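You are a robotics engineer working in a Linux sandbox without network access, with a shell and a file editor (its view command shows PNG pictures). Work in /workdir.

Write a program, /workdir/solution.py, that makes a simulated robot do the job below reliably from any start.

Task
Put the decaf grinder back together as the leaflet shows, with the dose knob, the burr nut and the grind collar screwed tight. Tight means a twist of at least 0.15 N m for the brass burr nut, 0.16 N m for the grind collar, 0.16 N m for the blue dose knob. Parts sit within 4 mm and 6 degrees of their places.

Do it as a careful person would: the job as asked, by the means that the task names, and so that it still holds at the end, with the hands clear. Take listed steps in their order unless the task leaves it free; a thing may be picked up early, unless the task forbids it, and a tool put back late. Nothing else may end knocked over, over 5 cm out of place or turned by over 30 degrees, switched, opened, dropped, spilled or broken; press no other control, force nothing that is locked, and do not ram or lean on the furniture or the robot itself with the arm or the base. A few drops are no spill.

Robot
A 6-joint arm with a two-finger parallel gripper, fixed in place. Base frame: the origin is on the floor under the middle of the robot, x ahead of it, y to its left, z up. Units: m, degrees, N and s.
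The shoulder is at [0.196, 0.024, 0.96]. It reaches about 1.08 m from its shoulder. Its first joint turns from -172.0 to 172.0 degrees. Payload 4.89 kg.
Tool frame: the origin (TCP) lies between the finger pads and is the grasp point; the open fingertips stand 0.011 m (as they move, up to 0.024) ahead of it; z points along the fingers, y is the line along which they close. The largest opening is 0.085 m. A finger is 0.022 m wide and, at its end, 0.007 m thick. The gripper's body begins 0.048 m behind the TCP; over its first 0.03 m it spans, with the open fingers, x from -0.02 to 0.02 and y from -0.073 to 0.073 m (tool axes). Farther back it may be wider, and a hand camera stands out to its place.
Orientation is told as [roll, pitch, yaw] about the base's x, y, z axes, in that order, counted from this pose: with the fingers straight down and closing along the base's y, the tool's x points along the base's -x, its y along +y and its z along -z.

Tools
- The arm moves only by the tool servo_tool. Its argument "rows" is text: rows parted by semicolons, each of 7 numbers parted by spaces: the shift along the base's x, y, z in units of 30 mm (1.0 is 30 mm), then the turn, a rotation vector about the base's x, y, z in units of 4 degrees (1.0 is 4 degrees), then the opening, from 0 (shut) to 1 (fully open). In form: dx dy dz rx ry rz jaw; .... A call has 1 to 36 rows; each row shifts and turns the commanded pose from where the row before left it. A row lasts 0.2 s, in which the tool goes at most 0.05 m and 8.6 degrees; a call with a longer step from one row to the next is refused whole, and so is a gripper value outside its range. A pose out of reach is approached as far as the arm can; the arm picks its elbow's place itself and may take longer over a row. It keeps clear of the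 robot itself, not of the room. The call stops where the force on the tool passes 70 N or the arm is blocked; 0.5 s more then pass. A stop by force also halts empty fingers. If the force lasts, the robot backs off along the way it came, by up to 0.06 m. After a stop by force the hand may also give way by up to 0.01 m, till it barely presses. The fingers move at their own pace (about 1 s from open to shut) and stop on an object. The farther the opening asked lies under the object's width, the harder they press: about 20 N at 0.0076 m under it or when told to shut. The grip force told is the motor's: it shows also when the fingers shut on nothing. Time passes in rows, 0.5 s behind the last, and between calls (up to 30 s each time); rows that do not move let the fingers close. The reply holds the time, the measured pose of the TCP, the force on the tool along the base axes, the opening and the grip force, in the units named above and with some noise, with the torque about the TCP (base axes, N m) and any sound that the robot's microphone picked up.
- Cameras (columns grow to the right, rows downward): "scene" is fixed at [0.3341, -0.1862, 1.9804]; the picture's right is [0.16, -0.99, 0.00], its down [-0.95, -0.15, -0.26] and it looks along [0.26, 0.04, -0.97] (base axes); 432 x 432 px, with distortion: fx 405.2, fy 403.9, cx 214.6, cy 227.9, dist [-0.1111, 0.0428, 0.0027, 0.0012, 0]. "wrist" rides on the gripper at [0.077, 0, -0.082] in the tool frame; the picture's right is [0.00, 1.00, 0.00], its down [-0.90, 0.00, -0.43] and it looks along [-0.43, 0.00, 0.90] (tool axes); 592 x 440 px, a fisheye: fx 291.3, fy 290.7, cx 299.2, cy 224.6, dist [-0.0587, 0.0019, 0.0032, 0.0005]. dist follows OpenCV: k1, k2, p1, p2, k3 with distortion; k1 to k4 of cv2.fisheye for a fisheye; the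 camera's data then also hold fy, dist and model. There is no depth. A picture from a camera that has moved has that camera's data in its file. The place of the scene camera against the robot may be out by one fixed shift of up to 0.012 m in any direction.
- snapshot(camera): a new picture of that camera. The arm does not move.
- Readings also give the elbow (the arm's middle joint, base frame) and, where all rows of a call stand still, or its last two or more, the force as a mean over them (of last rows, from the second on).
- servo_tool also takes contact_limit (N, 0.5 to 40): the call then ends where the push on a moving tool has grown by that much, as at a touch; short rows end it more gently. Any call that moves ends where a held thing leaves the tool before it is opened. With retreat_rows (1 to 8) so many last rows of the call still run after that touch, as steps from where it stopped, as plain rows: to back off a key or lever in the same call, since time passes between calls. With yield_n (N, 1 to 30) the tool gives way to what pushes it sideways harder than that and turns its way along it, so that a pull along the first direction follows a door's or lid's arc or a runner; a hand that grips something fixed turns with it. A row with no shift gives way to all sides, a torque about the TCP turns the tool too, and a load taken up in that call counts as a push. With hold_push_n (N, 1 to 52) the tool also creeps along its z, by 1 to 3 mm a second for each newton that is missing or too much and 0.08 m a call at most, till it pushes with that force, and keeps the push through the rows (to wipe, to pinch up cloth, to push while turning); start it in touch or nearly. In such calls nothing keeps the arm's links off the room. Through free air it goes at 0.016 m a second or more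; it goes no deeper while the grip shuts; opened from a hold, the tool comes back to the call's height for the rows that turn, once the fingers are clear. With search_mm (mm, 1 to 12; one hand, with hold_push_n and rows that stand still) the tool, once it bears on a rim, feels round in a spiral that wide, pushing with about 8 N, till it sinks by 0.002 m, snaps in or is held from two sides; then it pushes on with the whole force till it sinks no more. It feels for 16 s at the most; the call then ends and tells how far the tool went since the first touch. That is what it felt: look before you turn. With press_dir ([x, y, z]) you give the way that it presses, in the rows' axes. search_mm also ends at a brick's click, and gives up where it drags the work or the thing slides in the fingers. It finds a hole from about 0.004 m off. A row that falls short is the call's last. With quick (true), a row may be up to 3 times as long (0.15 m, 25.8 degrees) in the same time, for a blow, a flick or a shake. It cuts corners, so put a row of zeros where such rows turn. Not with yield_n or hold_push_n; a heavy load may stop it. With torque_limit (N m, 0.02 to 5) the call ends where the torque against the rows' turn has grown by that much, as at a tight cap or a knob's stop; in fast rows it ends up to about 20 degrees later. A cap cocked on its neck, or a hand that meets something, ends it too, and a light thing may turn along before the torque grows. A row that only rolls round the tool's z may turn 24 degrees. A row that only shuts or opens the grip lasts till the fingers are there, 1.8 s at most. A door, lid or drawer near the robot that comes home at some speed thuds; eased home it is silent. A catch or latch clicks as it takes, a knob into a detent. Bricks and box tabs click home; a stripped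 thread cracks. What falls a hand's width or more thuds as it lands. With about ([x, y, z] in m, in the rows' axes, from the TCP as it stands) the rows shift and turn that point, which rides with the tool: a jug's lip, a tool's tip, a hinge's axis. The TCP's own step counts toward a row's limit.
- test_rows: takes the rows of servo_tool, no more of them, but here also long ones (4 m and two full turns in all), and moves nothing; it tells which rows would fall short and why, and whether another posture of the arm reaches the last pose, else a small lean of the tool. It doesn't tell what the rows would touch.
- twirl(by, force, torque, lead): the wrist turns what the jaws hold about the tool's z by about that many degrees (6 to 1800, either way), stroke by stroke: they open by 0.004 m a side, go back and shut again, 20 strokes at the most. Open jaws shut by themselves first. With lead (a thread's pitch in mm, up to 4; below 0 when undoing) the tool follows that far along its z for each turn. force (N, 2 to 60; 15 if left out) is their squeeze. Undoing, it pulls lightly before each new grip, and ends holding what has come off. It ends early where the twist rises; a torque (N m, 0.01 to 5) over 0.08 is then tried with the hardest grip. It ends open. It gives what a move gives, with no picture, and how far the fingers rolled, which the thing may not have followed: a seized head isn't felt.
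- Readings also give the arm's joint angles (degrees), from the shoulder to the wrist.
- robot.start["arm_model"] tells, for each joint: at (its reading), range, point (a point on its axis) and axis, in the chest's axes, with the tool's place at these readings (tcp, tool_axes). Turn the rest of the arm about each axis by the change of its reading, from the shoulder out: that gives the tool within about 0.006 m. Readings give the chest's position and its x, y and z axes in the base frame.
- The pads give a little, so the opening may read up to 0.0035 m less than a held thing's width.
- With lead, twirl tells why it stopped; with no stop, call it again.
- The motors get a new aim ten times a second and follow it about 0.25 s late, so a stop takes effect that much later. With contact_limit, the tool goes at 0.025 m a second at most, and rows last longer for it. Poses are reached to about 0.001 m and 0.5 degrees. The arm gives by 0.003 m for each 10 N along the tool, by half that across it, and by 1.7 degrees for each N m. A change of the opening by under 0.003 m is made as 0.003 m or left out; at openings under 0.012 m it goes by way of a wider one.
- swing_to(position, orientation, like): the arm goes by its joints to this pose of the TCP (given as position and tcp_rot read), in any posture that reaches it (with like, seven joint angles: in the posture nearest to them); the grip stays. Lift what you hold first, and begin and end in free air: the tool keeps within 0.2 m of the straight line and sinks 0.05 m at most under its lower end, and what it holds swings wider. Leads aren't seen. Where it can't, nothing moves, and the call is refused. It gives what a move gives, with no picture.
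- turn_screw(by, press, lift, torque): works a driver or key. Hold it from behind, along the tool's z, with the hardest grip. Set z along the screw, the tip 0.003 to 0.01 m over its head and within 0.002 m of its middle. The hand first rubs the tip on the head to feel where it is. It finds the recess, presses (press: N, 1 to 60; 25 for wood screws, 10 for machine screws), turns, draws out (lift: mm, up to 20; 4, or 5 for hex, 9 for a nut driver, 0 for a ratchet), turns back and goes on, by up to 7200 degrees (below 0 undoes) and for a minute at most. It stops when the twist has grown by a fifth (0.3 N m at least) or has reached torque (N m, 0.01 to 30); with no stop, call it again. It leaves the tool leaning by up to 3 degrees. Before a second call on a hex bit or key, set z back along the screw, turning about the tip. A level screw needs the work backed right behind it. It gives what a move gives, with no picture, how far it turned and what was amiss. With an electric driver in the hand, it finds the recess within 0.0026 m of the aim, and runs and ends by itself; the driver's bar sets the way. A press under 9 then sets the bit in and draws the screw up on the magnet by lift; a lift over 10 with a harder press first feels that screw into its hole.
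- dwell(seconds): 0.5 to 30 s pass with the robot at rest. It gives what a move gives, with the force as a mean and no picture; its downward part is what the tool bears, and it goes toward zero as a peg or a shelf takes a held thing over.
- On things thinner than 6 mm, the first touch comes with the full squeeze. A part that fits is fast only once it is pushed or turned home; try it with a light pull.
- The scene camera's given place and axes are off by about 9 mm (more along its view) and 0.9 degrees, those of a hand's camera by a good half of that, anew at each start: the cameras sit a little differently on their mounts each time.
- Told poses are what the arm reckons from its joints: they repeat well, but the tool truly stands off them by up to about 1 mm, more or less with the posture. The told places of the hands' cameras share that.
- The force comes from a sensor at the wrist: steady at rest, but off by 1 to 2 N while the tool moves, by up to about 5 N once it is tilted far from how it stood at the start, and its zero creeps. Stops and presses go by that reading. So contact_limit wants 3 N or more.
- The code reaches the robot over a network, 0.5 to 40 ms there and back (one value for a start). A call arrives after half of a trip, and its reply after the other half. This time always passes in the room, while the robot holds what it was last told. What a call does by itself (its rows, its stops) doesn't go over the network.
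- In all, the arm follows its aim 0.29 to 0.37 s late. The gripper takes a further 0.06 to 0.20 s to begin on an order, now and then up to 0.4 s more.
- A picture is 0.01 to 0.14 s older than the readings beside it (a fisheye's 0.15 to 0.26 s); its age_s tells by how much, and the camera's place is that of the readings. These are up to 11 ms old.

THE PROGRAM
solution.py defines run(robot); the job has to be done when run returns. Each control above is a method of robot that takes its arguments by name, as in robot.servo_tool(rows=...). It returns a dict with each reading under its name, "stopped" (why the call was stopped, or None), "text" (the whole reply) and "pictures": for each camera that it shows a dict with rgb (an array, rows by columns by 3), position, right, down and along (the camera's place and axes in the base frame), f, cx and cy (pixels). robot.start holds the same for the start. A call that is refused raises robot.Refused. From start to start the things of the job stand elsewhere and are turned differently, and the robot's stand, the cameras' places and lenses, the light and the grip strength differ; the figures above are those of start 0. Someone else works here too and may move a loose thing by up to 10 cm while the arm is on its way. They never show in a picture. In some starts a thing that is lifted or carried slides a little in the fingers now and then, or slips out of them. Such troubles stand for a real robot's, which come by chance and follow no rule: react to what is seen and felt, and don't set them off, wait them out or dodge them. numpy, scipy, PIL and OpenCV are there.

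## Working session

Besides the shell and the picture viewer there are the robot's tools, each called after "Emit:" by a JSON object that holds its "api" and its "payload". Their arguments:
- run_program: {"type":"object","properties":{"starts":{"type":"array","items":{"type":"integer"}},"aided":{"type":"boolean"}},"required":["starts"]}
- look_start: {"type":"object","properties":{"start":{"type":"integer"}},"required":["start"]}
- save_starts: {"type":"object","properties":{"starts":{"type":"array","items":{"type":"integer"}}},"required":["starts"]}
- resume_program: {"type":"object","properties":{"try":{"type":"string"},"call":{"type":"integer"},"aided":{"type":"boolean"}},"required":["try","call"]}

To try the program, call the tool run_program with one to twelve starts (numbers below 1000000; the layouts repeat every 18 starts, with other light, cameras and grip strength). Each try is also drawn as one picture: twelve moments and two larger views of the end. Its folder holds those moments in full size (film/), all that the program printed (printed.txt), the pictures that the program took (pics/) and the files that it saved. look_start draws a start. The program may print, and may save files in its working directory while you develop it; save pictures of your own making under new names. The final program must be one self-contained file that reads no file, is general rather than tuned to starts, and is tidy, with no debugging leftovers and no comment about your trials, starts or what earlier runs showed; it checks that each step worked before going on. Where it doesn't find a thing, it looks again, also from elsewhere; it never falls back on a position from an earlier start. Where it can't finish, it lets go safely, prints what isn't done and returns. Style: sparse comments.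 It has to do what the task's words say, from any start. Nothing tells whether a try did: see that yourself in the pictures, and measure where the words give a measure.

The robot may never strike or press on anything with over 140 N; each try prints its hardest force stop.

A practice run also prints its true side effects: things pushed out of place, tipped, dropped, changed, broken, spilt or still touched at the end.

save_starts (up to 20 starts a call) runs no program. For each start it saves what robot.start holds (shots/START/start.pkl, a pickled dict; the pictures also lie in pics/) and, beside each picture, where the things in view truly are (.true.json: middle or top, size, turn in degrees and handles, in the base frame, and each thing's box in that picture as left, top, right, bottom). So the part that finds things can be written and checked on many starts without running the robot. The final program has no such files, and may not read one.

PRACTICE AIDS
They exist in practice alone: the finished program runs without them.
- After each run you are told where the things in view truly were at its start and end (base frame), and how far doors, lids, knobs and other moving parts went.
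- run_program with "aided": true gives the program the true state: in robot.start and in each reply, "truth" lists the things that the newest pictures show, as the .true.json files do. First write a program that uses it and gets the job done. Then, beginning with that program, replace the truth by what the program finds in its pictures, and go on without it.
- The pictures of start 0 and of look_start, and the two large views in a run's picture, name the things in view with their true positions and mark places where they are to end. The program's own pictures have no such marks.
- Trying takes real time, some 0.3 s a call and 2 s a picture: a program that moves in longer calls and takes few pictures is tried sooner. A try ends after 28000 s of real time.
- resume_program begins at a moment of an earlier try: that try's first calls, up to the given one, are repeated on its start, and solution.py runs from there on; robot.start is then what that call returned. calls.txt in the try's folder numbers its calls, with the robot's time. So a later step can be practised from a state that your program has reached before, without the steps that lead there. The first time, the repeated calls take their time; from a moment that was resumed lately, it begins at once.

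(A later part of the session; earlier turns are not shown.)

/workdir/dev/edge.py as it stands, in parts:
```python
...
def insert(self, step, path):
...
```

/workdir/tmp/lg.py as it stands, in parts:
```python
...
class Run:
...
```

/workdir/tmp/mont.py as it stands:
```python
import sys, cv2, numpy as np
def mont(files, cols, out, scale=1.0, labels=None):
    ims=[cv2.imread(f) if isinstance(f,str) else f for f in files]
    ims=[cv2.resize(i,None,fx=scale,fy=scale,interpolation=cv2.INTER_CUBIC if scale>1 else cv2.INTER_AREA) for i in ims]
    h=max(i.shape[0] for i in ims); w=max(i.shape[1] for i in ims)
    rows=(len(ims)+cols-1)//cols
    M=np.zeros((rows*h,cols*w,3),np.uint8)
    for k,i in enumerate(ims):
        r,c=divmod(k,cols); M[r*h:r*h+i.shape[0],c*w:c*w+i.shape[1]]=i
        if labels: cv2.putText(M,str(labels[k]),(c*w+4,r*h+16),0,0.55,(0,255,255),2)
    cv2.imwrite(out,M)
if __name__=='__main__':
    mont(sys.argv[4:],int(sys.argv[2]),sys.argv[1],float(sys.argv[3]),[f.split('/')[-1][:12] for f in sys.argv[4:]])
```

```bash
cd /workdir && cat src/60_plan.py src/58_grip.py
```

```text
CELL = 0.01
GRID = np.stack(np.meshgrid(np.arange(-0.32, 0.42, CELL), np.arange(-0.62, 0.62, CELL)), -1)
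# Where a thing may lie from the camera, ahead and aside for each unit of depth; each with a cost.
SIGHTS = ((0.1, 0, 0), (0.47, 0, 1.2), (0.45, 0.45, 1), (0.45, -0.45, 1), (0, 0.6, 1.5), (0, -0.6, 1.5))


def cheapest_walk(cost, a, b):
    """The rows and columns of the cheapest walk over a grid from cell a to cell b."""
    cells = np.arange(cost.size).reshape(cost.shape)
    steps = ((cells[:-1], cells[1:], 1), (cells[:, :-1], cells[:, 1:], 1),
             (cells[:-1, :-1], cells[1:, 1:], 1.41), (cells[1:, :-1], cells[:-1, 1:], 1.41))
    i, j, length = np.hstack([[p.ravel(), q.ravel(), np.full(p.size, k)] for p, q, k in steps])
    i, j = i.astype(int), j.astype(int)
    graph = sparse.csr_matrix((length * (cost.flat[i] + cost.flat[j]), (i, j)), shape=(cost.size,) * 2)
    onward = dijkstra(graph, directed=False, indices=cells[b], return_predecessors=True)[1]
    walk = [cells[a]]
    while walk[-1] != cells[b]:
        walk.append(onward[walk[-1]])
    return np.unravel_index(walk, cost.shape)


def from_brink(xy):
    """How far points in the grinder's frame lie from the table's edge."""
    return np.minimum(xy - TABLE[:, 0], TABLE[:, 1] - xy).min(-1)


def turning(a, b):
    """A cost for rolling the wrist from one posture to another."""
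    return abs(b.twist - a.twist) / 60 + (b.twist / 120) ** 2 if b.sound else math.inf


class Planner:
    """Chooses grips and routes that keep the arm, the hand and its load clear of the things around."""

    def __init__(self, scene):
        self.scene, self.fumbled, self.taken = scene, [], []

    def gaps(self, tool, gap, skip=(), load=None):
        """The distance from each thing nearby, and from the table."""
        points, radii = hand_balls(round(gap / MM))
        centres, sizes = Posture(tool).balls()
        carried = np.zeros((0, 3)) if load is None else load.pose(thinned(load.shape.skin, 400))
        P = np.vstack([tool(points), centres, tool(carried)])
        r = np.r_[radii, sizes, np.zeros(len(carried))]
        return self.scene.distances(P, r, skip), (P[:, 2] - r).min() - self.scene.table

    def clear(self, poses, gap, load, margin, skip=()):
        """Whether the straight ways between the poses keep a margin from all things."""
        tools = poses[:1] + [tool for a, b in zip(poses, poses[1:]) for tool in between(a, b, step=0.02, turn=12)]
        return all(min(self.gaps(tool, gap, skip, load)[0].values(), default=1) > margin for tool in tools)

    def strain(self, tools, gaps, least, skip):
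        """A cost for the tightness of some poses; infinite if one can't be taken."""
        worst = collections.defaultdict(lambda: 1.0)
        if not all(Posture(tool).sound for tool in tools):
            return math.inf
        for tool, gap in zip(tools, gaps):
            distances, height = self.gaps(tool, gap, skip)
            for name, distance in distances.items():
                worst[name] = min(worst[name], distance)
            if height < 0.8 * MM or any(d < least for name, d in distances.items() if name != 'leaflet'):
                return math.inf
        leaflet = max(0.0, -worst.pop('leaflet', 0.0)) / MM
        return leaflet / 4 + sum(max(0.0, 12 - distance / MM) ** 2 for distance in worst.values()) / 15

    def picking(self, grip):
        """The cost of bringing the fingers around a thing and closing them."""
        load, width = grip.load, grip.load.hold.width
        for gap, back, least in ((grip.opening, 0, 0.8), (grip.opening, 0.02, 0.8), (load.hold.most, 0, 0)):
            points, radii = hand_balls(round(gap / MM))
            if (load.distance(points + (0, 0, tip_reach(width) - tip_reach(gap) - back)) - radii).min() < least * MM:
                return math.inf
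        gaps = [grip.opening, width] + [width / 2, 0] * load.hold.rough
        tools = [grip.tool] * len(gaps) + [backed(grip.tool, d) for d in (0.02, 0.045)]
        tools += [within_reach(backed(grip.tool, 0.1)), within_reach(lifted(grip.tool, 0.03))]
        return self.strain(tools, gaps + [grip.opening] * 3 + [width], 2 * MM, [load.name])

    def placing(self, tools, load):
        """The cost of taking the load through the tool poses, and of letting go at the last."""
        hold, leave = load.hold, [backed(tools[-1], d) for d in (0, 0.02, 0.05)]
        cost = self.strain(leave + tools[::-1], [hold.free] * 3 + [hold.width] * len(tools), 0.8 * MM, [load.name])
        if cost < math.inf and len(tools) > 2 and not self.clear(tools[:-1], hold.width, load, 2.5 * MM, [load.name]):
            return math.inf
        return cost

    def best_path(self, load, tool, paths, bound, known):
        """The cost and the path, out of some with their costs, that suit a load best; no path if none is under bound.

        known keeps the costs that were worked out before.
        """
        best, start, holder = (bound, None), Posture(tool), load.pose.inv()
        for cost, path in paths:
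            end = path[-1] * holder
            if cost < best[0] and end.axis[2] < -0.3 and abs(end.R[2, 1]) < 0.6:
                cost += turning(start, Posture(end)) + angle_between(end.axis, -UP) / 9
                if cost < best[0]:
                    key = tuple(np.round(np.r_[load.hold.width, path[0].p, end.p, end.R.ravel() / 20] / MM))
                    if key not in known:
                        known[key] = self.placing([pose * holder for pose in path], load)
                    if cost + known[key] < best[0]:
                        best = (cost + known[key], path)
        return best

    def ranked(self, options, start):
        """Those of some grips that the arm can take, the likeliest first."""
        options, posture = list(options), Posture(start)
        for grip in options:
            grip.cost += turning(posture, Posture(grip.tool)) + 15 * sum(map(grip.resembles, self.fumbled))
        return sorted((grip for grip in options if grip.cost < math.inf), key=lambda grip: grip.cost)

    def choose(self, options, paths):
        """The best of some grips, with the path to put the thing down by; or None."""
        best, tried, known = (math.inf, None), 0, {}
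        for grip in options:
            if grip.cost >= best[0] or tried > 600:
                break
            if grip.strain is None:
                grip.strain = self.picking(grip)
            cost = grip.cost + grip.strain
            if cost < best[0]:
                tried += 20 if best[1] else 1
                extra, path = self.best_path(grip.load, grip.tool, paths, best[0] - cost, known)
                if path:
                    best = (cost + extra, (grip, path))
        return best[1]

    def free_spots(self, name, thing):
        """A few spots on the table with room around them, not far from a thing."""
        ring = np.array([toward(a) for a in range(0, 360, 30)] + [vec(0, 0)]) * thing.shape.radius * 0.8 + 5 * MM * UP
        ranked, spots = [], []
        for p in self.scene.tabletop:
            x, y, _ = self.scene.frame.inv()(p)
            if 0.42 < norm((p - SHOULDER)[:2]) < 0.8 and x > -0.24 + thing.shape.radius and abs(y) < 0.5:
                distances = self.scene.distances(p + ring, np.zeros(len(ring)), [name], 0.12)
                room = min(min(distances.values(), default=1), 0.06)
                if room > 10 * MM:
                    ranked.append((norm(p - thing.centre) - 10 * room - 4 * distances.get('grinder', 0.12), p))
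        for _, p in sorted(ranked, key=lambda pair: pair[0]):
            if len(spots) < 3 and all(norm((p - other)[:2]) > 0.08 for other in spots + self.taken):
                spots.append(p)
        return spots

    def awkwardness(self, name, thing):
        """How hard it would be to take a thing that was put down so, and to go on with it."""
        if thing.kind != 'pan' and thing.pose.tilt < 1:
            return 0.0
        lines = [line for line in closing_lines(thing) if abs(line[1][2]) < 0.1]
        steep = [k for k in grips(name, thing, lines, (22, -30, -52), OFFSETS[:3]) if k.load.pose.axis[2] < -0.75]
        options = self.ranked(steep, Pose(thing.centre, tool_axes(heading(thing.centre - SHOULDER))))
        return next(filter(math.isfinite, (grip.cost + self.picking(grip) for grip in options)), math.inf)

    def detours(self, name, thing):
        """Lists of paths to free spots where a part can be taken anew: upright, or else on its side."""
        spots = self.free_spots(name, thing)
        for tilt in [0] * (thing.kind != 'pin') + list(TILTS.get(thing.kind, ())):
            rest = resting(thing.shape, spin((0, 1, 0), tilt))
            for spot in spots:
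                goals = [Pose(spot, spin(UP, yaw)) * rest for yaw in range(0, 360, 15)]
                costs = [self.awkwardness(name, Thing(thing.kind, goal)) for goal in goals]
                yield [(cost + drop, [lifted(goal, 0.025), lifted(goal, drop * MM)])
                       for drop in (0, 3, 6) for cost, goal in zip(costs, goals)]

    def plan_fitting(self, name, paths, start, square):
        """A grip on a thing with one of the paths, or None; a square grip lies along the thing's axis."""
        thing = self.scene.things[name]
        if (thing.pose.tilt if square else thing.askew) > 3:
            return None
        ways = ((0,), OFFSETS[:1]) if square else (LEANS, OFFSETS)
        return self.choose(self.ranked(grips(name, thing, closing_lines(thing), *ways), start), paths)

    def plan_detour(self, name, start):
        """A grip on a thing with a path to a free spot, or None."""
        thing = self.scene.things[name]
        options = self.ranked(grips(name, thing, [*closing_lines(thing), *rough_lines(thing)]), start)
        return next(filter(None, (self.choose(options, paths) for paths in self.detours(name, thing))), None)

    def crowding(self, name, p):
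        """A cost for how hemmed in, or how far out, a thing would be at a point."""
        gaps = self.scene.distances(p + [10 * MM * UP, 40 * MM * UP], np.zeros(2), [name], 0.08).values()
        return 5000 * sum((0.08 - gap) ** 2 for gap in gaps) + 500 * max(0.0, norm((p - SHOULDER)[:2]) - 0.75)

    def pulls(self, name):
        """Free shifts that bring a thing more into the open, each with a cost; the best first."""
        thing, found = self.scene.things[name], []
        P = thing.pose(thinned(thing.shape.skin, 400))

        def room(shift):
            return min([2 * MM, *self.scene.distances(P + shift, np.zeros(len(P)), [name, 'leaflet']).values()])

        for pull in (length * toward(yaw) for length in (0.025, 0.05) for yaw in range(0, 360, 15)):
            cost, end = self.crowding(name, thing.centre + pull), self.scene.frame.inv()(thing.centre + pull)[:2]
            if cost < self.crowding(name, thing.centre) - 2 and from_brink(end) > 0.03:
                if all(room(t * pull) > room(0) - 1 * MM for t in np.linspace(0.1, 1, 6)):
                    found.append((cost, pull))
        return sorted(found, key=lambda pair: pair[0])

    def plan_rake(self, name, start):
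        """A touch on a low thing with a shift that draws it into the open, or None."""
        thing, pulls, best = self.scene.things[name], self.pulls(name), (math.inf, None)
        if not pulls or thing.bottom > self.scene.table + 0.023 or thing.corners[:, 2].max() > self.scene.table + 0.07:
            return None
        for touch in self.ranked(touches(thing), start):
            tools = [touch.tool] + [backed(lifted(touch.tool, 8 * MM), d) for d in (0, 0.03, 0.06)]
            cost = touch.cost + self.strain(tools, [0] * 4, 2 * MM, [name])
            for extra, pull in pulls:
                extra += (angle_between(pull, touch.tool.axis * (-1, -1, 0)) / 20) ** 2
                if cost + extra < best[0]:
                    extra += self.strain([touch.tool.moved(t * pull) for t in (0.3, 0.6, 1)], [0] * 3, 2 * MM, [name])
                    best = min(best, (cost + extra, (touch, pull)), key=lambda pair: pair[0])
        return best[1]

    def vantages(self, thing, gap, count):
        """Poses, clear of everything, from which the camera sees a thing well and from different sides."""
        low = 0.075 if thing.kind == 'spring' else 0.15
        above = vec(*thing.centre[:2], max(self.scene.table + low, thing.corners[:, 2].max() + low * 2 / 3))
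        bearing, ways, chosen = Posture(Pose(above, FINGERS_DOWN)).bearing, [], []
        for rise, turn, (ahead, aside, cost) in itertools.product(np.arange(0, 0.3, 0.04), range(-90, 91, 45), SIGHTS):
            R, depth = tool_axes(bearing + turn), above[2] + rise - LENS[2] - thing.centre[2]
            tool = within_reach(Pose(above + R @ vec(depth * ahead - LENS[0], depth * aside) + rise * UP, R))
            ways.append((cost + rise / 0.04 + abs(turn) / 50, tool))

        @functools.cache
        def hindrance(tool):
            return 8 * self.scene.hidden(thing, tool(LENS)) if self.clear([tool], gap, None, 20 * MM) else math.inf

        for _ in range(count):
            best = (math.inf, None)
            for cost, tool in sorted(ways, key=lambda way: way[0]):
                angles = [angle_between(tool(LENS) - thing.centre, k(LENS) - thing.centre) for k in chosen]
                cost += sum(max(0.0, 28 - angle) / 5 for angle in angles)
                if cost < best[0] and cost + hindrance(tool) < best[0]:
                    best = (cost + hindrance(tool), tool)
            if best[1] is None:
                raise Trouble(f'the {thing.kind} cannot be looked at')
            chosen.append(best[1])
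        return chosen[::-1]

    def way_out(self, tool, gap, load):
        """The nearest pose, back along the fingers or to one side, from which the hand can rise straight up."""
        poses = [backed(tool, back) for back in (0, 0.03, 0.06, 0.1)]
        if load:
            poses += [lifted(tool, 0.01).moved(d * toward(a)) for d in (0.04, 0.08, 0.12) for a in range(0, 360, 30)]
        for margin, pose in itertools.product((1.5 * MM, -3 * MM), map(within_reach, poses)):
            way = [lifted(tool, 4 * MM)] * bool(load) + [lifted(pose, 4 * MM), within_reach(lifted(pose, 0.15))]
            if self.clear(way, gap, load, margin, ['leaflet', *SUPPORTS]):
                return pose
        return tool

    def route(self, start, goal, gap, load):
        """Waypoints from the start to the goal."""
        if not load and self.clear([start, goal], gap, load, 8 * MM):
            return [goal]
        a, b = self.way_out(start, gap, load), self.way_out(goal, gap, load)
        hanging = max(k.p[2] - self.gaps(k, gap, load=load)[1] for k in (a, b))
        ways = [(7 * MM, self.low_way(a, b, gap, load))] if load else []
        ways += [(18 * MM, [within_reach(lifted(k, max(0.0, z - k.p[2]))) for k in (a, b)])
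                 for z in hanging + np.arange(0.12, 0.5, 0.02)]
        for margin, way in ways:
            if self.clear(way, gap, load, margin, ['wall']) and self.clear(way, gap, load, 1 * MM):
                poses = [start, a, *way, b, goal]
                return [k for last, k in zip(poses, poses[1:-1]) if norm(k.p - last.p) > 2 * MM] + [goal]
        raise Trouble('there is no clear way for the hand')

    def headroom(self, tools, gap, load):
        """For each cell of the grid, how high the load's centre has to be for the hand and the load to pass."""
        relief = np.zeros(GRID.shape[:2], np.float32)
        for thing in self.scene.things.values():
            for solid in thing.shape.solids if thing.kind != 'wall' else ():
                P = self.scene.frame.inv()(thing.pose(solid.hull))
                cells = cv2.convexHull(np.int32(np.round((P[:, :2] - GRID[0, 0]) / CELL)))
                relief = np.maximum(relief, cv2.fillConvexPoly(0 * relief, cells, float(P[:, 2].max())))
        points, radii = hand_balls(round(gap / MM))
        balls = []
        for tool in tools:
            wrist, sizes = (k[-3:] for k in Posture(tool).balls())
            P = np.vstack([tool(points), wrist, tool(load.corners)]) - tool(load.centre)
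            r = np.r_[radii, sizes, np.zeros(len(load.corners))]
            balls.append([np.hypot(P[:, 0], P[:, 1]) + r, r - P[:, 2]])
        reach, depth = np.hstack(balls)
        needs = [cv2.dilate(relief, cv2.getStructuringElement(cv2.MORPH_ELLIPSE, (2 * k + 7,) * 2))
                 + depth[reach >= k * CELL].max() for k in range(int(reach.max() / CELL) + 1)]
        return np.max(needs, axis=0) + 14 * MM

    def low_way(self, a, b, gap, load):
        """Waypoints that keep a load as near the bare table as the things on it allow, so that it cannot fall far."""
        frame, axes = self.scene.frame, blend(a, b)[1]
        need = self.headroom([a] + between(a, b, step=1, turn=25), gap, load)
        ends = [frame.inv()(tool(load.centre)) for tool in (a, b)]
        brink = ramp(from_brink(GRID), 0.12, 0.0)
        cost = (1 + (need - need.min()) / 0.015) * (1 + 12 * brink)
        cells = [np.unravel_index(np.linalg.norm(GRID - p[:2], axis=2).argmin(), need.shape) for p in ends]
        walk = cheapest_walk(cost, *cells)
        P = np.c_[GRID[walk], ndimage.grey_closing(ndimage.maximum_filter1d(need[walk], 5), 9)]
        share = np.cumsum(1 / cost[walk]) / np.sum(1 / cost[walk])
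        stops = [(vec(*p[:2], max(p[2], P[k, 2])), t) for p, k, t in zip(ends, (0, -1), (0, 1))]
        stops[1:1] = zip(P[2:-2:2], share[2:-2:2])
        return [within_reach(Pose(frame(p) - axes(t) @ load.centre, axes(t))) for p, t in stops]
class Hold:
    """Where a part is gripped, in mm: a point between the pads, the height that the fingertips come down to, the width,
    and the radius of the wall for a pinch of the wall. A rough hold only serves to move a part elsewhere."""

    def __init__(self, anchor, tips, width, wall=0.0, rough=False):
        self.anchor, self.depth = vec(*anchor) * MM, (anchor[2] - tips) * MM
        self.width, self.wall, self.rough = width * MM, wall * MM, rough
        self.free = self.width + 8 * MM
        self.least = 0.4 * self.width if rough else max(self.width - 4 * MM, self.width / 2)
        self.most = self.width + (7 if wall else 4) * MM


HOLDS = {
    'pan': Hold((-57, 0, 16), 9, 22),
    'star': Hold((0, 0, 20), 14.5, 22),
    'sweeper': Hold((0, 0, 10), 5, 22),
    'knob': Hold((0, 0, 7), 3, 25),
    'ring': Hold((0, 0, 52), 42, 3, wall=45.5),
    'doser lid': Hold((0, 0, 21), 13.5, 20),
    'burr': Hold((0, 0, 20), 14.5, 22),
    'nut': Hold((0, 0, 7), 3, 20),
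    'spring': Hold((0, 0, 8), 4, 11),
    'carrier': Hold((0, 0, 44), 33, 41),
    'collar': Hold((0, 0, 50), 41.5, 54),
    'pin': Hold((0, 0, 37), 30, 14),
    'hopper': Hold((0, 0, 90), 80, 3, wall=53.3),
    'guard': Hold((0, 0, 50), 40, 12),
    'hopper lid': Hold((0, 0, 21), 13.5, 20),
}
# The heights on their axes about which parts that have fallen over can be gripped from any side.
ROUGH_HOLDS = {'sweeper': (8,), 'knob': (6,), 'nut': (6,), 'spring': (8,), 'pin': (34, 22, 10), 'hopper': (20,),
               'guard': (10,)}
PAD_HALF = 11 * MM
LEANS = (0, 15, -15, 22, 30, -30, 45, -45, -52, 60, -60)
RAKE_LEANS = (30, -30, 45, -45, 60, -60)
OFFSETS = ((0, 0), (5, 0), (-5, 0), (0, 5), (8, 0), (-8, 0))


class Load(Thing):
    """A thing in the fingers; its pose is in the tool frame."""

    def __init__(self, name, pose, hold):
        super().__init__(kind_of(name), pose)
        self.name, self.hold = name, hold


class Grip:
    """A way to take a thing: the tool's pose, the load that it makes, and how wide the fingers open for it."""

    def __init__(self, tool, load, opening, cost):
        self.tool, self.load, self.opening, self.cost = tool, load, opening, cost
        self.strain = None

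    def resembles(self, other):
        cosines = abs((self.tool.R * other.tool.R).sum(0))
        return norm(self.tool.p - other.tool.p) < 20 * MM and cosines.min() > 0.93


def closing_lines(thing):
    """The thing's hold, with each direction along which the fingers may close on it and the pose to go by."""
    for twin in [thing] + [thing.reversed()] * (thing.kind in REVERSIBLE and thing.pose.tilt > 30):
        pose = twin.pose
        level = pose.R[:, 1] if thing.kind == 'pan' or pose.tilt < 1 else unit(np.cross(UP, pose.axis))
        for roll in range(0, 360, 180 if thing.kind == 'pan' else 15):
            across, y = (spin(pose.axis, angle) @ level for angle in (roll, wrap(roll, 180)))
            if thing.kind not in PERIODS:
                pose = Pose(pose.p, np.c_[np.cross(y, pose.axis), y, pose.axis])
            if abs(across[2]) < 0.6:
                yield HOLDS[thing.kind], across, pose


def rough_lines(thing):
    """Like closing_lines, for holds as wide as a fallen thing is in each level direction."""
    for height in ROUGH_HOLDS.get(thing.kind, ()) if thing.pose.tilt > 20 else ():
        around = thing.pose(thing.shape.skin) - thing.pose(height * MM * UP)
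        for yaw in range(0, 360, 15):
            x, y, z = (around @ spin(UP, yaw)).T
            ends = y[(abs(x) < PAD_HALF) & (z < 20 * MM)]
            if abs(ends.min() + ends.max()) < 6 * MM and np.ptp(ends) < 65 * MM:
                yield Hold((0, 0, height), height - 4, np.ptp(ends) / MM, rough=True), toward(yaw + 90), thing.pose


def grips(name, thing, lines, leans=LEANS, offsets=OFFSETS):
    """The grips on a thing where it rests, along some closing lines."""
    floor, deeper = thing.bottom + 1.5 * MM, 6 * MM * (abs(thing.pose.tilt - 90) < 20)
    for (hold, across, pose), lean in itertools.product(lines, leans):
        down = unit(across * across[2] - UP)
        ahead, sign, tip = np.cross(down, across), math.copysign(1, lean), tip_reach(hold.width)
        R = spin(across, -lean) @ np.c_[-ahead, across, down]
        slant = 90 if hold.rough else angle_between(R[:, 2], -pose.axis)
        cost = (abs(lean) + slant * (3 if hold.wall else 1)) / 8 + 15 * abs(across[2]) + 25 * hold.rough
        contact = np.linspace(-1, 1, 11)[:, None] * (hold.depth + 1 * MM) * pose.axis
        for side, (slide, rise) in itertools.product((-1, 1) if hold.wall else (0,), offsets):
            anchor = pose(hold.anchor) + side * hold.wall * across
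            room = anchor[2] - floor - abs(across[2]) * (hold.width / 2 + 14 * MM) - tip_advance(hold.width)
            depth = min(hold.depth + deeper, room / -down[2]) - rise * MM
            corner = anchor + depth * down + ahead * (slide * MM - sign * PAD_HALF * math.cos(math.radians(2 * lean)))
            tool = Pose(corner - R @ vec(sign * PAD_HALF, 0, tip), R)
            x, _, z = ((anchor + contact - tool.p) @ R).T
            if depth > 1.5 * MM and np.mean((abs(x) < PAD_HALF) & (z < tip)) > 0.4:
                load = Load(name, tool.inv() * pose, hold)
                for play, extra in ((14, 0), (7, 4)):
                    yield Grip(tool, load, hold.width + play * MM, cost + extra + (abs(slide) + rise) * 0.8)


def touches(thing):
    """The ways in which an edge of the shut fingertips can bear on a thing; best behind it, if it can roll."""
    around, ideal = thing.pose(thing.shape.skin) - thing.centre, 0.3 if thing.pose.tilt < 5 else 1.4
    for yaw, lean, share in itertools.product(range(0, 360, 15), RAKE_LEANS, (-0.6, 0, 0.4, 0.7, 1, 1.4)):
        x, y, z = (around @ spin(UP, yaw)).T
        x, z, slope = x[abs(y) < 7 * MM], z[abs(y) < 7 * MM], math.tan(math.radians(abs(lean)))
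        ahead, R = min(share * x.max(), x.max() + 3 * MM), tool_axes(yaw + 180 * (lean < 0), lean)
        height = (z - np.maximum((x - ahead) * slope, (ahead - x) / slope)).max()
        edge = thing.centre + ahead * toward(yaw) + height * UP
        tool = Pose(edge - R @ vec(math.copysign(PAD_HALF, lean), 0, tip_reach(0)), R)
        yield Grip(tool, None, 0.0, abs(lean) / 8 + 20 * abs(share - ideal))
```

```bash
cd /workdir && cat src/55_hand.py tmp/lg.py; ls keep | tail -9; cat runs/023_start120/printed.txt | head -60
```

```text
STILL = np.zeros(6)
ROW_SHIFT, ROW_TURN = 0.03, 4


def row(shift=(0, 0, 0), turn=(0, 0, 0)):
    return np.r_[np.asarray(shift) / ROW_SHIFT, np.asarray(turn) / ROW_TURN]


class Hand:
    """Moves the tool and takes its pictures."""

    def __init__(self, robot):
        self.robot, self.reading = robot, robot.start
        self.jaw, self.mount = 1.0, Pose()
        self.from_camera = told_camera(robot.start['pictures']['wrist']).inv() * self.pose

    @property
    def pose(self):
        R = Rotation.from_euler('xyz', self.reading['tcp_rot'], degrees=True).as_matrix()
        return Pose(self.reading['position'], R @ FINGERS_DOWN)

    @property
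    def gap(self):
        return self.reading['finger_gap']

    @property
    def span(self):
        """The widest that the fingers stand or are about to."""
        return max(self.gap, self.jaw * FULL_GAP)

    def look(self):
        picture = self.robot.snapshot(camera='wrist')['pictures']['wrist']
        return View(picture, told_camera(picture) * self.from_camera, self.gap, self.mount)

    def send(self, rows, **options):
        """Runs the rows; returns why they stopped, if they did."""
        for i in range(0, len(rows), 36):
            text = '; '.join(' '.join(f'{v:.5f}' for v in (*r, self.jaw)) for r in rows[i:i + 36])
            self.reading = self.robot.servo_tool(rows=text, **options)
            if self.reading['stopped']:
                break
        return self.reading['stopped']

    def move(self, *poses, step=0.048, rest=3, wary_below=-math.inf):
        """Goes through some poses; the last descent under a height is slow and ends at a touch."""
        rows, last = [], self.pose
        for pose in poses:
            if rows and angle_between(rows[-1][:3], pose.p - last.p) > 60:
                rows.append(STILL)
            for now in between(last, pose, step):
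                rows.append(row(now.p - last.p, Rotation.from_matrix(now.R @ last.R.T).as_rotvec(degrees=True)))
                last = now
        heights = self.pose.p[2] + np.cumsum([0] + [r[2] * ROW_SHIFT for r in rows])
        brisk = np.flatnonzero(heights > min(wary_below, heights.max() - 10 * MM))[-1]
        if brisk == len(rows):
            return self.send(rows + [STILL] * rest)
        return brisk and self.send(rows[:brisk]) or self.send(rows[brisk:] + [STILL] * rest, contact_limit=12)

    def shift(self, by, step=0.02, rest=0, **options):
        n = max(1, math.ceil(norm(by) / step))
        return self.send([row(by / n)] * n + [STILL] * rest, **options)

    def settle(self, pose, point, tolerance=0.35 * MM):
        """Brings the tool to a pose despite the joints' friction; point, in the tool frame, matters most."""
        for _ in range(5):
            miss = pose(point) - self.pose(point)
            turn = Rotation.from_matrix(pose.R @ self.pose.R.T).magnitude()
            there = norm(miss[:2]) < tolerance and abs(miss[2]) < 1.5 * MM and turn < math.radians(0.5)
            if there or norm(self.reading['ft_force'][:2]) > 8 or self.move(pose, step=0.01, rest=1):
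                break

    def set_gap(self, gap):
        self.jaw = float(np.clip(gap / FULL_GAP, 0, 1))
        return self.send([STILL])

    def twirl(self, **options):
        """Turns what is between the fingers; returns how far they rolled and why they stopped, if they did."""
        self.reading = self.robot.twirl(**options)
        self.jaw = self.gap / FULL_GAP
        return self.reading.get('fingers rolled', 0.0), self.reading['stopped'] or ''
import sys,pickle,json,glob; sys.path.insert(0,'.'); sys.path.insert(0,'tmp')
from sol import *
from mont import mont
FULL={'pan':'grounds pan','star':'dosing star','sweeper':'green sweeper','ring':'clear doser ring','doser lid':'silver doser lid','burr':'lower burr','spring':'small spring','carrier':'upper burr carrier','pin':'red stop pin','hopper':'bean hopper','guard':'finger guard','hopper lid':'black hopper lid','knob':'blue dose knob','nut':'brass burr nut','collar':'grind collar'}
def r1(x,k=1000): return np.round(np.array(x)*k,1).tolist()
class Run:
    def __init__(s,name):
        s.dir=(glob.glob(f'keep/*{name}')+glob.glob(f'runs/*{name}'))[0] if '/' not in name else name
        s.L=pickle.load(open(s.dir+'/log.pkl','rb')); s.states=[e for e in s.L if e['what']=='state']
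        st=s.states[0]['state']; s.mount=Pose(*st['mount']); s.g=Pose(*st['things']['grinder'][1:3]); s.views={e['call']:e for e in s.L if e['what']=='view'}
        s.notes=[e for e in s.L if e['what']=='note']; s.top=Scene(s.g).tabletop
    def view(s,call):
        e=s.views[call]
        if not hasattr(s,'index'):
            import os
            if not os.path.exists(s.dir+'/index.pkl'):
                idx={}
                for f in sorted(glob.glob(f'{s.dir}/pics/*_wrist.png'),key=lambda f:-int(f.split('/')[-1].split('_')[0])):
                    j=json.load(open(f[:-3]+'json')); idx[tuple(j['position']),j['age_s']]=f
                pickle.dump({c:idx[tuple(k['picture']['position']),k['picture']['age_s']] for c,k in s.views.items()},open(s.dir+'/index.pkl','wb'))
            s.index=pickle.load(open(s.dir+'/index.pkl','rb'))
        f=s.index[call]
        v=View({**e['picture'],'rgb':cv2.imread(f)[...,::-1].copy()},Pose(*e['tool']),e['gap'],s.mount); v.find_white(s.top); v.truth=e['truth']; v.call=call; return v
    def scene(s,call):
        st=[e for e in s.states if e['call']<=call][-1]['state']; sc=Scene(s.g); sc.things.update({n:Thing(k,Pose(p,R),l) for n,(k,p,R,l,*_) in st['things'].items()}); return sc
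    def true(s,call,kind): return [t for t in s.views[call]['truth'] or [] if t['name']==FULL[kind_of(kind)]]
    def calls(s,a,b):
        for e in s.L:
            if a<=e['call']<=b:
                if e['what']=='call':
                    r=e['reading']; print(e['call'],r['time_s'],e['name'][:5],e['rows'],e['args'],np.round(s.g.inv()(r['position'])*1000).astype(int).tolist(),[round(k) for k in r['tcp_rot']],r['ft_force'],r['ft_torque'],round(r['finger_gap']*1000,1),(r['stopped'] or '')[:60],e['extra'] or '')
                elif e['what']=='note': print('    ',e['words'],{k:(r1(s.g.inv()(v[0])) if isinstance(v,tuple) and np.ndim(v[0]) else round(v,2) if isinstance(v,float) else v) for k,v in e['values'].items()})
def crop(v,c,R,size=330,items=(),gamma=0.6):
    u=v.project(np.array(c)); r=R*291/norm(np.array(c)-v.camera.p); s=size/2/r
    M=np.array([[-s,0,size/2+s*u[0]],[0,-s,size/2+s*u[1]]])
    im=cv2.warpAffine((255*(v.rgb[...,::-1]/255.)**gamma).astype(np.uint8),M,(size,size),flags=cv2.INTER_CUBIC)
    for sh,pose in items:
        P,T=sh.outline(pose.inv()(v.camera.p))
        for q in v.project(pose(P))@M[:,:2].T+M[:,2]: cv2.circle(im,(int(round(q[0])),int(round(q[1]))),1 if size>400 else 0,(0,0,255),-1)
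    return im
def whole(v): return (255*(v.rgb[::-1,::-1,::-1]/255.)**0.7).astype(np.uint8)
if __name__=='__main__' and len(sys.argv)>3: Run(sys.argv[1]).calls(int(sys.argv[2]),int(sys.argv[3]))
022_start115
023_start116
023_start117
023_start118
023_start119
023_start120
023_start121
023_start122
023_start123
star: (let fall)
sweeper: (let fall)
sweeper: it does not go down on its seat
sweeper: the fingers met something on their way
sweeper: the fingers met something on their way
knob: (let fall)
burr: (let fall)
nut: (let fall)
nut: the fingers missed it
nut: the fingers missed it
nut: the fingers missed it
nut: the fingers missed it
nut: it slipped out of the fingers
nut: it does not go down on its seat
nut: it does not go down on its seat
nut: it slipped out of the fingers
nut: the fingers missed it
   FAILED the nut could not be fitted
spring 1: (let fall)
spring 1: it slipped out of the fingers
spring 2: (let fall)
spring 3: (let fall)
carrier: it slipped out of the fingers
carrier: it slipped out of the fingers
carrier: it does not go down on its seat
carrier: it slipped out of the fingers
carrier: it does not go down on its seat
carrier: it does not go down on its seat
carrier: it does not go down on its seat
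carrier: it does not go down on its seat
carrier: it does not go down on its seat
carrier: it does not go down on its seat
   FAILED the carrier could not be fitted
pin: (let fall)
guard: (let fall)
guard: it slipped out of the fingers
The grinder is assembled.
time 3278.7 calls 1404 cpu 376
```

```bash
cd /workdir
cat dev/log.py dev/edge.py; python3 - <<'E'
import sys; sys.path.insert(0,'tmp')
from lg import *
r=Run('023_start120')
for e in r.states: print(e['call'], e.get('step'), list(e['state'].keys())[:6] if e is r.states[0] else '')
E
```

```text
import pickle, time, os, sys, traceback
LOG = []
def r1(x, k=1000): return np.round(np.array(x) * k, 1).tolist()
class Spy:
    def __init__(s, robot, calls=0):
        s.r, s.start, s.Refused, s.calls, s.truth, s.time, s.loud = robot, robot.start, robot.Refused, calls, None, 0, False
    def __getattr__(s, name):
        def call(**k):
            r = getattr(s.r, name)(**k); s.calls += 1
            s.time = r.get('time_s', s.time)
            if name == 'snapshot':
                s.truth = r.get('truth'); s.picture = {k: v for k, v in r['pictures']['wrist'].items() if k != 'rgb'}
            else:
                known = ('time_s', 'position', 'tcp_rot', 'ft_force', 'ft_torque', 'finger_gap', 'gripper_force', 'joint angles', 'elbow', 'chest position', 'chest axes', 'mean force', "joints allow a turn about the tool's z of")
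                extra = [l[:170] for l in r['text'].split('\n') if l.split(':')[0] not in known and l != r['stopped']]
                LOG.append(dict(what='call', call=s.calls, name=name, args={a: b for a, b in k.items() if a != 'rows'}, rows=k.get('rows', '').count(';') + 1, extra=extra, reading={a: b for a, b in r.items() if a not in ('truth', 'pictures', 'text')}))
            return r
        return call
_look = Hand.look
def look(self):
    v = _look(self); s = self.robot
    LOG.append(dict(what='view', call=s.calls, time=s.time, picture=s.picture, tool=(v.tool.p, v.tool.R), gap=v.gap, truth=s.truth)); v.call = s.calls
    return v
Hand.look = look
def note(self, *words, **values):
    s = self.hand.robot
    LOG.append(dict(what='note', call=s.calls, time=s.time, words=words, values={k: (v.p, v.R) if isinstance(v, Pose) else v for k, v in values.items()}))
Seeker.note = note
def freeze(job):
    return dict(mount=(job.hand.mount.p, job.hand.mount.R), cam=(job.hand.from_camera.p, job.hand.from_camera.R), jaw=job.hand.jaw, things={n: (t.kind, t.pose.p, t.pose.R, t.loose, t.perched) for n, t in job.scene.things.items()})
def thaw(robot, state):
    job = Job.__new__(Job); h = job.hand = Hand.__new__(Hand)
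    h.robot, h.reading, h.jaw, h.mount, h.from_camera = robot, robot.start, state['jaw'], Pose(*state['mount']), Pose(*state['cam'])
    job.scene = Scene(Pose(*state['things']['grinder'][1:3])); job.planner = Planner(job.scene); job.load = None; job.grip_gap = 0.0; job.last_seen = {}
    job.scene.things.update({n: Thing(k, Pose(p, R), *l) for n, (k, p, R, *l) in state['things'].items()})
    return job
def checkpoint(job, name):
    s = job.hand.robot
    job.hand.send([STILL])
    LOG.append(dict(what='state', call=s.calls, time=s.time, name=name, state=freeze(job), position=job.hand.reading['position']))
    pickle.dump(LOG, open('log.pkl', 'wb'))
def resumed(robot):
    import glob
    if robot.start['time_s'] < 1: return None
    for f in sorted(glob.glob('../*/log.pkl'), reverse=True):
        if int(f[3:6]) < 9: break
        try: L = pickle.load(open(f, 'rb'))
        except Exception: continue
        for e in L:
            if e['what'] == 'state' and abs(e['time'] - robot.start['time_s']) < 3 and norm(np.array(e['position']) - robot.start['position']) < 0.002:
                LOG.append(dict(e)); return e
    raise RuntimeError('no state')
_fit = Job.fit
def fit(self, step):
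    checkpoint(self, step.name)
    return _fit(self, step)
Job.fit = fit
_run = run
def run(robot):
    global Job, STEPS
    state = resumed(robot); spy = Spy(robot, state['call'] if state else 0); t0 = time.process_time()
    try:
        if state:
            job = thaw(spy, state['state']); left = STEPS[[s.name for s in STEPS].index(state['name']):]
            try:
                while left:
                    job.fit(left[0]); left.pop(0)
                print('The grinder is assembled.')
            except (GiveUp, Trouble, robot.Refused) as reason:
                print('Stopped:', reason, left[0].name)
            job.stand_clear()
        else:
            _run(spy)
    except Exception:
        traceback.print_exc(file=sys.stdout)
    finally:
        pickle.dump(LOG, open('log.pkl', 'wb'))
        print('time', spy.time, 'calls', spy.calls, 'cpu', round(time.process_time() - t0))
# practice only: lets parts fall beside or on the plate, to test the recovery
import random
EDGE_DONE = set()
_insert = Job.insert
def insert(self, step, path):
    rnd = random.Random(step.name + os.getcwd().split('start')[-1]); sc, load = self.scene, self.load
    share = 0.75 if step.kind in ('sweeper', 'knob', 'nut', 'pin', 'guard') else 0.5 if step.kind in ('star', 'burr', 'spring', 'carrier') else 0
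    if step.name in EDGE_DONE or rnd.random() > share: return _insert(self, step, path)
    EDGE_DONE.add(step.name)
    for k in range(400):
        side = rnd.choice((1, -1)); lean = rnd.choice((20, 30, 45, 55, -30, -45))
        R = sc.frame.R @ tool_axes(-90 * side + rnd.uniform(-30, 30) + 180 * (lean < 0), lean)
        low = (load.corners @ R.T)[:, 2].min() - (R @ load.centre)[2]
        p = sc.frame(vec(rnd.uniform(-0.15, 0.06), side * rnd.uniform(0.06, 0.088), rnd.uniform(0.028, 0.07) - low))
        tool = Pose(p - R @ load.centre, R)
        if Posture(tool).sound and self.planner.clear([tool, backed(tool, 0.08)], load.hold.free, load, 5 * MM): break
    else: return _insert(self, step, path)
    self.travel(tool); self.note('dropped', step.name, pose=self.held)
    self.release(self.held, True); sc.forget(step.name)
    raise Trouble('(let fall)')
Job.insert = insert
_fit2 = Job.fit
def fit(self, step):
    if step.on and step.on not in self.scene.things: return
    try: _fit2(self, step)
    except GiveUp as why:
        print('   FAILED', why); self.note('failed', step.name); self.load = None
Job.fit = fit
27 None ['mount', 'cam', 'jaw', 'things']
50 None 
115 None 
207 None 
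281 None 
299 None 
321 None 
376 None 
681 None 
756 None 
814 None 
893 None 
1185 None 
1204 None 
1285 None 
1302 None 
1387 None 
```

```bash
cd /workdir && python3 tmp/lg.py 023_start120 376 681 | cut -c1-230 | grep -v "^[0-9]* [0-9.]* servo [0-9]* {} .*  $" | head -150
```

```text
     ('sight', 'nut') {'score': 0.87, 'newest': 0.87, 'pose': [-98.2, 162.5, 0.1], 'old': [-98.3, 162.3, 0.0], 'up': False}
379 931.8 servo 6 {'contact_limit': 12} [-98, 162, 55] [0, 0, -30] [0.0, 0.0, 0.1] [-0.02, 0.03, 0.02] 33.8  
     ('sight', 'nut') {'score': 0.79, 'newest': 0.79, 'pose': [-97.9, 162.7, 0.0], 'old': [-98.2, 162.5, 0.1], 'up': False}
381 933.9 servo 7 {'contact_limit': 5} [-98, 162, 27] [0, 0, -30] [0.4, 0.2, 0.1] [-0.04, 0.06, 0.02] 33.8  
     ('gripped', 'nut') {'pose': [-97.8, 162.6, 0.1], 'tool': [-98.5, 162.4, 27.4]}
386 949.2 servo 8 {'contact_limit': 12} [-133, -81, 92] [0, -55, 60] [0.3, 1.9, -1.5] [-0.06, -0.04, -0.04] 20.9  
     ('dropped', 'nut') {'pose': [-138.9, -59.2, 76.9]}
     ('search', 'nut') {'found': (np.float64(0.5408641340504422), array([ 0.49323871, -0.36203458,  0.73959312]), 0.0, False)}
     ('sight', 'nut') {'score': 0.42, 'newest': 0.39, 'pose': [-112.8, -106.7, 5.4], 'old': [-114.8, -107.3, -0.1], 'up': True}
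404 993.3 servo 7 {'contact_limit': 12} [-128, -109, 61] [-14, -22, 25] [-0.1, 0.5, 0.1] [-0.07, 0.01, 0.02] 33.8  
     ('sight', 'nut') {'score': 0.48, 'newest': 0.43, 'pose': [-117.1, -107.1, 4.5], 'old': [-112.8, -106.7, 5.4], 'up': True}
407 996.8 servo 7 {'contact_limit': 5} [-118, -101, 35] [-6, -14, 22] [-0.1, 0.4, 0.0] [-0.07, -0.01, 0.03] 33.8  
     ('sight', 'nut') {'score': 0.43, 'newest': 0.43, 'pose': [-117.9, -107.1, 4.6], 'old': [-117.1, -107.1, 4.5], 'up': True}
419 1033.0 servo 7 {'contact_limit': 12} [-136, -131, 52] [8, 45, -159] [-0.3, 0.6, -1.2] [-0.06, -0.15, -0.01] 34.6  
     ('sight', 'nut') {'score': 0.48, 'newest': 0.43, 'pose': [-115.8, -105.2, 0.3], 'old': [-117.9, -107.1, 4.6], 'up': False}
422 1036.3 servo 7 {'contact_limit': 5} [-121, -114, 28] [0, 48, -164] [-0.8, 1.0, -0.8] [-0.09, -0.16, -0.05] 34.6  
     ('sight', 'nut') {'score': 0.39, 'newest': 0.38, 'pose': [-113.4, -107.2, 0.0], 'old': [-115.8, -105.2, 0.3], 'up': False}
430 1059.4 servo 7 {'contact_limit': 12} [-124, -113, 54] [0, -15, -14] [-0.1, 0.4, 0.1] [-0.05, -0.01, 0.03] 33.5  
     ('sight', 'nut') {'score': 0.35, 'newest': 0.34, 'pose': [-113.4, -107.9, 0.0], 'old': [-113.4, -107.2, 0.0], 'up': False}
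433 1062.4 servo 6 {'contact_limit': 5} [-118, -111, 29] [0, -15, -14] [0.1, 0.7, -0.2] [-0.1, 0.02, 0.01] 33.5  
     ('search', 'nut') {'found': None}
     ('search', 'nut') {'found': (np.float64(0.3879159841832729), array([ 0.54805935, -0.52323709,  0.75693817]), 90.00000000122598, True)}
     ('sight', 'nut') {'score': 0.19, 'newest': 0.36, 'pose': [28.5, -190.3, 16.1], 'old': [37.9, -182.7, 17.3], 'up': True}
     ('search', 'nut') {'found': None}
     ('sight', 'nut') {'score': 0.39, 'newest': 0.39, 'pose': [-112.5, -111.5, -0.0], 'old': [-113.4, -107.9, 0.0], 'up': False}
469 1140.0 servo 9 {'contact_limit': 12} [-93, -117, 54] [0, 15, -59] [0.3, 1.0, 0.0] [-0.14, 0.05, 0.05] 33.5  
     ('sight', 'nut') {'score': 0.42, 'newest': 0.41, 'pose': [-112.5, -112.0, 0.0], 'old': [-112.5, -111.5, -0.0], 'up': False}
471 1142.1 servo 7 {'contact_limit': 5} [-99, -115, 29] [0, 15, -59] [0.9, 0.6, 0.3] [-0.1, 0.13, 0.06] 33.5  
     ('sight', 'nut') {'score': 0.27, 'newest': 0.26, 'pose': [-111.9, -111.8, -0.0], 'old': [-112.5, -112.0, 0.0], 'up': False}
     ('search', 'nut') {'found': (np.float64(0.4044171273774974), array([ 0.58714284, -0.3091969 ,  0.9081039 ]), 49.165010849086045, True)}
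     ('sight', 'nut') {'score': 0.17, 'newest': 0.11, 'pose': [-82.7, -3.2, 152.9], 'old': [-85.6, -3.5, 168.5], 'up': True}
     ('search', 'nut') {'found': None}
     ('search', 'nut') {'found': None}
     ('sight', 'nut') {'score': 0.18, 'newest': 0.43, 'pose': [27.9, -190.0, 14.5], 'old': [37.9, -182.7, 17.3], 'up': True}
     ('search', 'nut') {'found': None}
531 1270.0 servo 7 {'contact_limit': 12} [-111, -112, 56] [0, 0, 91] [0.0, 0.3, 0.6] [-0.04, 0.01, 0.02] 33.5  
     ('sight', 'nut') {'score': 0.19, 'newest': 0.19, 'pose': [-112.9, -110.5, 0.0], 'old': [-111.9, -111.8, -0.0], 'up': False}
534 1273.2 servo 7 {'contact_limit': 5} [-113, -110, 28] [0, 0, 91] [0.2, 0.2, 0.7] [-0.02, 0.03, 0.03] 33.5  
     ('gripped', 'nut') {'pose': [-113.1, -110.4, 0.0], 'tool': [-113.4, -110.1, 27.9]}
     ('hover', 'nut') {'pose': [-0.3, -0.4, 221.4], 'old': [-0.3, -0.4, 221.4]}
540 1283.6 servo 5 {'contact_limit': 4} [0, 0, 234] [0, 0, 75] [-0.1, 0.3, 0.2] [-0.05, 0.0, 0.01] 13.3 stopped in row 5: the force on the tool changed by as much a 
     ('sight', 'nut') {'score': 0.37, 'newest': 0.38, 'pose': [1.3, 0.2, 210.8], 'old': [0.2, -0.0, 203.5], 'up': True}
     ('search', 'nut') {'found': None}
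     ('search', 'nut') {'found': None}
     ('search', 'nut') {'found': None}
     ('sight', 'nut') {'score': 0.34, 'newest': 0.36, 'pose': [2.1, 1.5, 207.5], 'old': [1.3, 0.2, 210.8], 'up': True}
592 1393.7 servo 7 {'contact_limit': 5} [2, 2, 235] [0, 0, -45] [0.0, 0.4, 0.6] [-0.06, -0.01, 0.03] 33.5  
     ('gripped', 'nut') {'pose': [1.6, 1.5, 207.5], 'tool': [1.8, 1.6, 234.9]}
595 1397.3 servo 8 {'contact_limit': 11} [3, 1, 251] [0, 0, -45] [-0.2, 0.5, -0.3] [-0.07, -0.02, 0.01] 23.0  
601 1404.2 servo 5 {'contact_limit': 4} [1, 0, 234] [0, 0, -45] [0.1, 0.1, 0.7] [-0.06, 0.0, 0.03] 23.0 stopped in row 5: the force on the tool changed by as much a 
     ('lowered', 'nut') {'height': np.float64(0.0), 'pose': [0.3, 0.1, 207.1]}
602 1421.5 servo 2 {'hold_push_n': 8, 'search_mm': 4, 'press_dir': [0, 0, -1]} [1, 0, 234] [0, 0, -46] [1.3, 2.8, 7.6] [-0.03, -0.02, 0.01] 23.0  ['the tool went since the first touch: [0.0001, -0.0006, 0.0]']
     ('searched', 'nut') {'height': np.float64(0.0), 'pose': [0.9, -0.1, 207.0]}
603 1423.8 servo 8 {'contact_limit': 11} [0, -1, 247] [0, 0, -45] [-0.3, 0.5, -0.9] [-0.07, -0.03, 0.01] 23.0  
     ('hover', 'nut') {'pose': [-0.4, -1.1, 221.5], 'old': [-0.4, -1.1, 221.1]}
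611 1432.2 servo 5 {'contact_limit': 4} [0, 0, 234] [0, 0, -45] [0.0, 0.2, 1.2] [-0.08, -0.03, 0.02] 23.0 stopped in row 5: the force on the tool changed by as much a 
     ('lowered', 'nut') {'height': np.float64(0.0), 'pose': [-0.1, -0.1, 207.4]}
612 1449.5 servo 2 {'hold_push_n': 8, 'search_mm': 7, 'press_dir': [0, 0, -1]} [6, 1, 234] [0, 0, -45] [1.0, 2.4, 7.3] [-0.06, 0.05, 0.03] 23.0  ['the tool went since the first touch: [0.0053, -0.0039, -0.0002]']
     ('searched', 'nut') {'height': np.float64(0.0), 'pose': [6.1, 0.7, 207.4]}
613 1451.8 servo 8 {'contact_limit': 11} [7, 0, 247] [0, 0, -45] [0.2, 0.3, -0.1] [-0.06, 0.02, 0.01] 23.0  
     ('hover', 'nut') {'pose': [6.6, 0.1, 221.6], 'old': [6.6, 0.1, 221.2]}
618 1465.6 servo 9 {'contact_limit': 12} [-80, -200, 52] [0, 0, -60] [-0.4, 0.4, 0.4] [-0.07, -0.04, 0.02] 23.0  
     ('hover', 'nut') {'pose': [-79.6, -200.3, 26.2], 'old': [-79.6, -200.3, 25.6]}
620 1467.7 servo 7 {'contact_limit': 4} [-79, -200, 28] [0, 0, -60] [-0.2, 0.6, 1.2] [-0.14, -0.04, 0.02] 23.0 stopped in row 7: the force on the tool changed by as much a 
     ('sight', 'nut') {'score': 0.49, 'newest': 0.48, 'pose': [-79.1, -201.9, 0.0], 'old': [-80.0, -200.0, 0.0], 'up': False}
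625 1479.1 servo 6 {'contact_limit': 12} [-79, -202, 56] [0, 0, -60] [0.1, 0.5, 0.0] [-0.07, 0.02, 0.03] 33.8  
     ('sight', 'nut') {'score': 0.49, 'newest': 0.49, 'pose': [-80.0, -201.7, 0.0], 'old': [-79.1, -201.9, 0.0], 'up': False}
627 1481.2 servo 7 {'contact_limit': 5} [-79, -202, 27] [0, 0, -60] [0.0, 0.6, 0.5] [-0.09, 0.02, 0.04] 33.8  
     ('gripped', 'nut') {'pose': [-79.1, -201.7, 0.1], 'tool': [-78.7, -201.8, 27.4]}
     ('hover', 'nut') {'pose': [-0.9, 0.2, 221.2], 'old': [-0.9, 0.2, 220.8]}
633 1492.2 servo 5 {'contact_limit': 4} [1, 0, 234] [0, 0, -45] [0.3, 0.4, 0.6] [-0.1, 0.03, 0.03] 23.0 stopped in row 5: the force on the tool changed by as much a 
     ('lowered', 'nut') {'height': np.float64(0.0), 'pose': [0.0, -0.2, 207.0]}
634 1509.5 servo 2 {'hold_push_n': 8, 'search_mm': 4, 'press_dir': [0, 0, -1]} [4, 1, 233] [0, 0, -45] [-1.1, 3.0, 7.2] [-0.08, -0.05, 0.01] 23.0  ['the tool went since the first touch: [0.003, -0.0018, -0.001]']
     ('searched', 'nut') {'height': np.float64(0.0), 'pose': [3.1, 0.6, 206.5]}
635 1511.7 servo 8 {'contact_limit': 11} [4, 0, 246] [0, 0, -45] [-0.1, 0.8, -0.2] [-0.12, -0.01, 0.0] 23.0  
     ('hover', 'nut') {'pose': [3.1, 0.2, 221.6], 'old': [3.1, 0.2, 220.7]}
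643 1520.2 servo 5 {'contact_limit': 4} [0, 0, 233] [0, 0, -45] [0.3, 0.3, 0.8] [-0.07, 0.02, 0.04] 22.7 stopped in row 5: the force on the tool changed by as much a 
     ('lowered', 'nut') {'height': np.float64(0.0), 'pose': [-0.4, 0.2, 206.8]}
644 1537.5 servo 2 {'hold_push_n': 8, 'search_mm': 7, 'press_dir': [0, 0, -1]} [-3, 5, 231] [0, 0, -45] [-3.7, 7.3, 10.2] [0.04, 0.08, 0.01] 22.7  ['the tool went since the first touch: [0.0011, 0.0052, -0.0018]']
     ('searched', 'nut') {'height': np.float64(0.0), 'pose': [-3.6, 4.5, 204.9]}
645 1539.7 servo 8 {'contact_limit': 11} [-2, 3, 243] [0, 0, -45] [-0.2, 0.3, -0.9] [-0.05, -0.02, 0.01] 22.7  
     ('hover', 'nut') {'pose': [-2.2, 3.2, 221.8], 'old': [-2.2, 3.2, 221.8]}
650 1554.4 servo 13 {'contact_limit': 12} [-79, -200, 50] [0, 0, -60] [0.2, 0.1, 0.2] [-0.02, 0.04, 0.03] 22.7  
     ('hover', 'nut') {'pose': [-79.7, -199.6, 24.1], 'old': [-79.7, -199.6, 24.7]}
652 1556.5 servo 6 {'contact_limit': 4} [-79, -200, 26] [0, 0, -60] [0.0, 0.5, 0.6] [-0.08, 0.01, 0.03] 22.7 stopped in row 6: the force on the tool changed by as much a 
     ('sight', 'nut') {'score': 0.51, 'newest': 0.51, 'pose': [-79.0, -201.0, -0.0], 'old': [-80.0, -200.0, 0.0], 'up': False}
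657 1567.1 servo 6 {'contact_limit': 12} [-79, -201, 55] [0, 0, -60] [-0.4, 0.4, 0.6] [-0.04, -0.04, 0.04] 33.5  
     ('sight', 'nut') {'score': 0.5, 'newest': 0.5, 'pose': [-79.9, -202.0, 0.0], 'old': [-79.0, -201.0, -0.0], 'up': False}
660 1570.2 servo 7 {'contact_limit': 5} [-80, -202, 27] [0, 0, -60] [-0.2, 0.8, 0.4] [-0.11, -0.03, 0.04] 33.5  
     ('gripped', 'nut') {'pose': [-80.0, -202.1, 0.1], 'tool': [-80.4, -201.8, 27.1]}
     ('hover', 'nut') {'pose': [0.3, 0.2, 222.1], 'old': [0.3, 0.2, 222.1]}
666 1581.1 servo 5 {'contact_limit': 4} [0, 0, 234] [0, 0, -44] [0.1, 0.7, 0.7] [-0.13, -0.01, 0.03] 22.7 stopped in row 5: the force on the tool changed by as much a 
     ('lowered', 'nut') {'height': np.float64(0.0), 'pose': [0.4, 0.2, 206.9]}
667 1598.4 servo 2 {'hold_push_n': 8, 'search_mm': 4, 'press_dir': [0, 0, -1]} [-5, 1, 231] [0, 0, -44] [-6.0, 1.4, 8.8] [-0.04, 0.1, 0.01] 13.3  ['the tool went since the first touch: [-0.0027, 0.0042, -0.0033]']
     ('sight', 'nut') {'score': 0.42, 'newest': 0.84, 'pose': [-2.6, -0.8, 209.0], 'old': [-4.5, 0.9, 203.5], 'up': True}
     ('sight', 'nut') {'score': 0.37, 'newest': 0.2, 'pose': [-2.5, -0.8, 209.9], 'old': [-2.6, -0.8, 209.0], 'up': True}
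678 1612.1 servo 7 {'contact_limit': 5} [-3, -1, 237] [0, 0, -30] [-0.3, 0.6, 0.3] [-0.08, -0.03, 0.04] 33.5  
     ('failed', 'nut') {}
```

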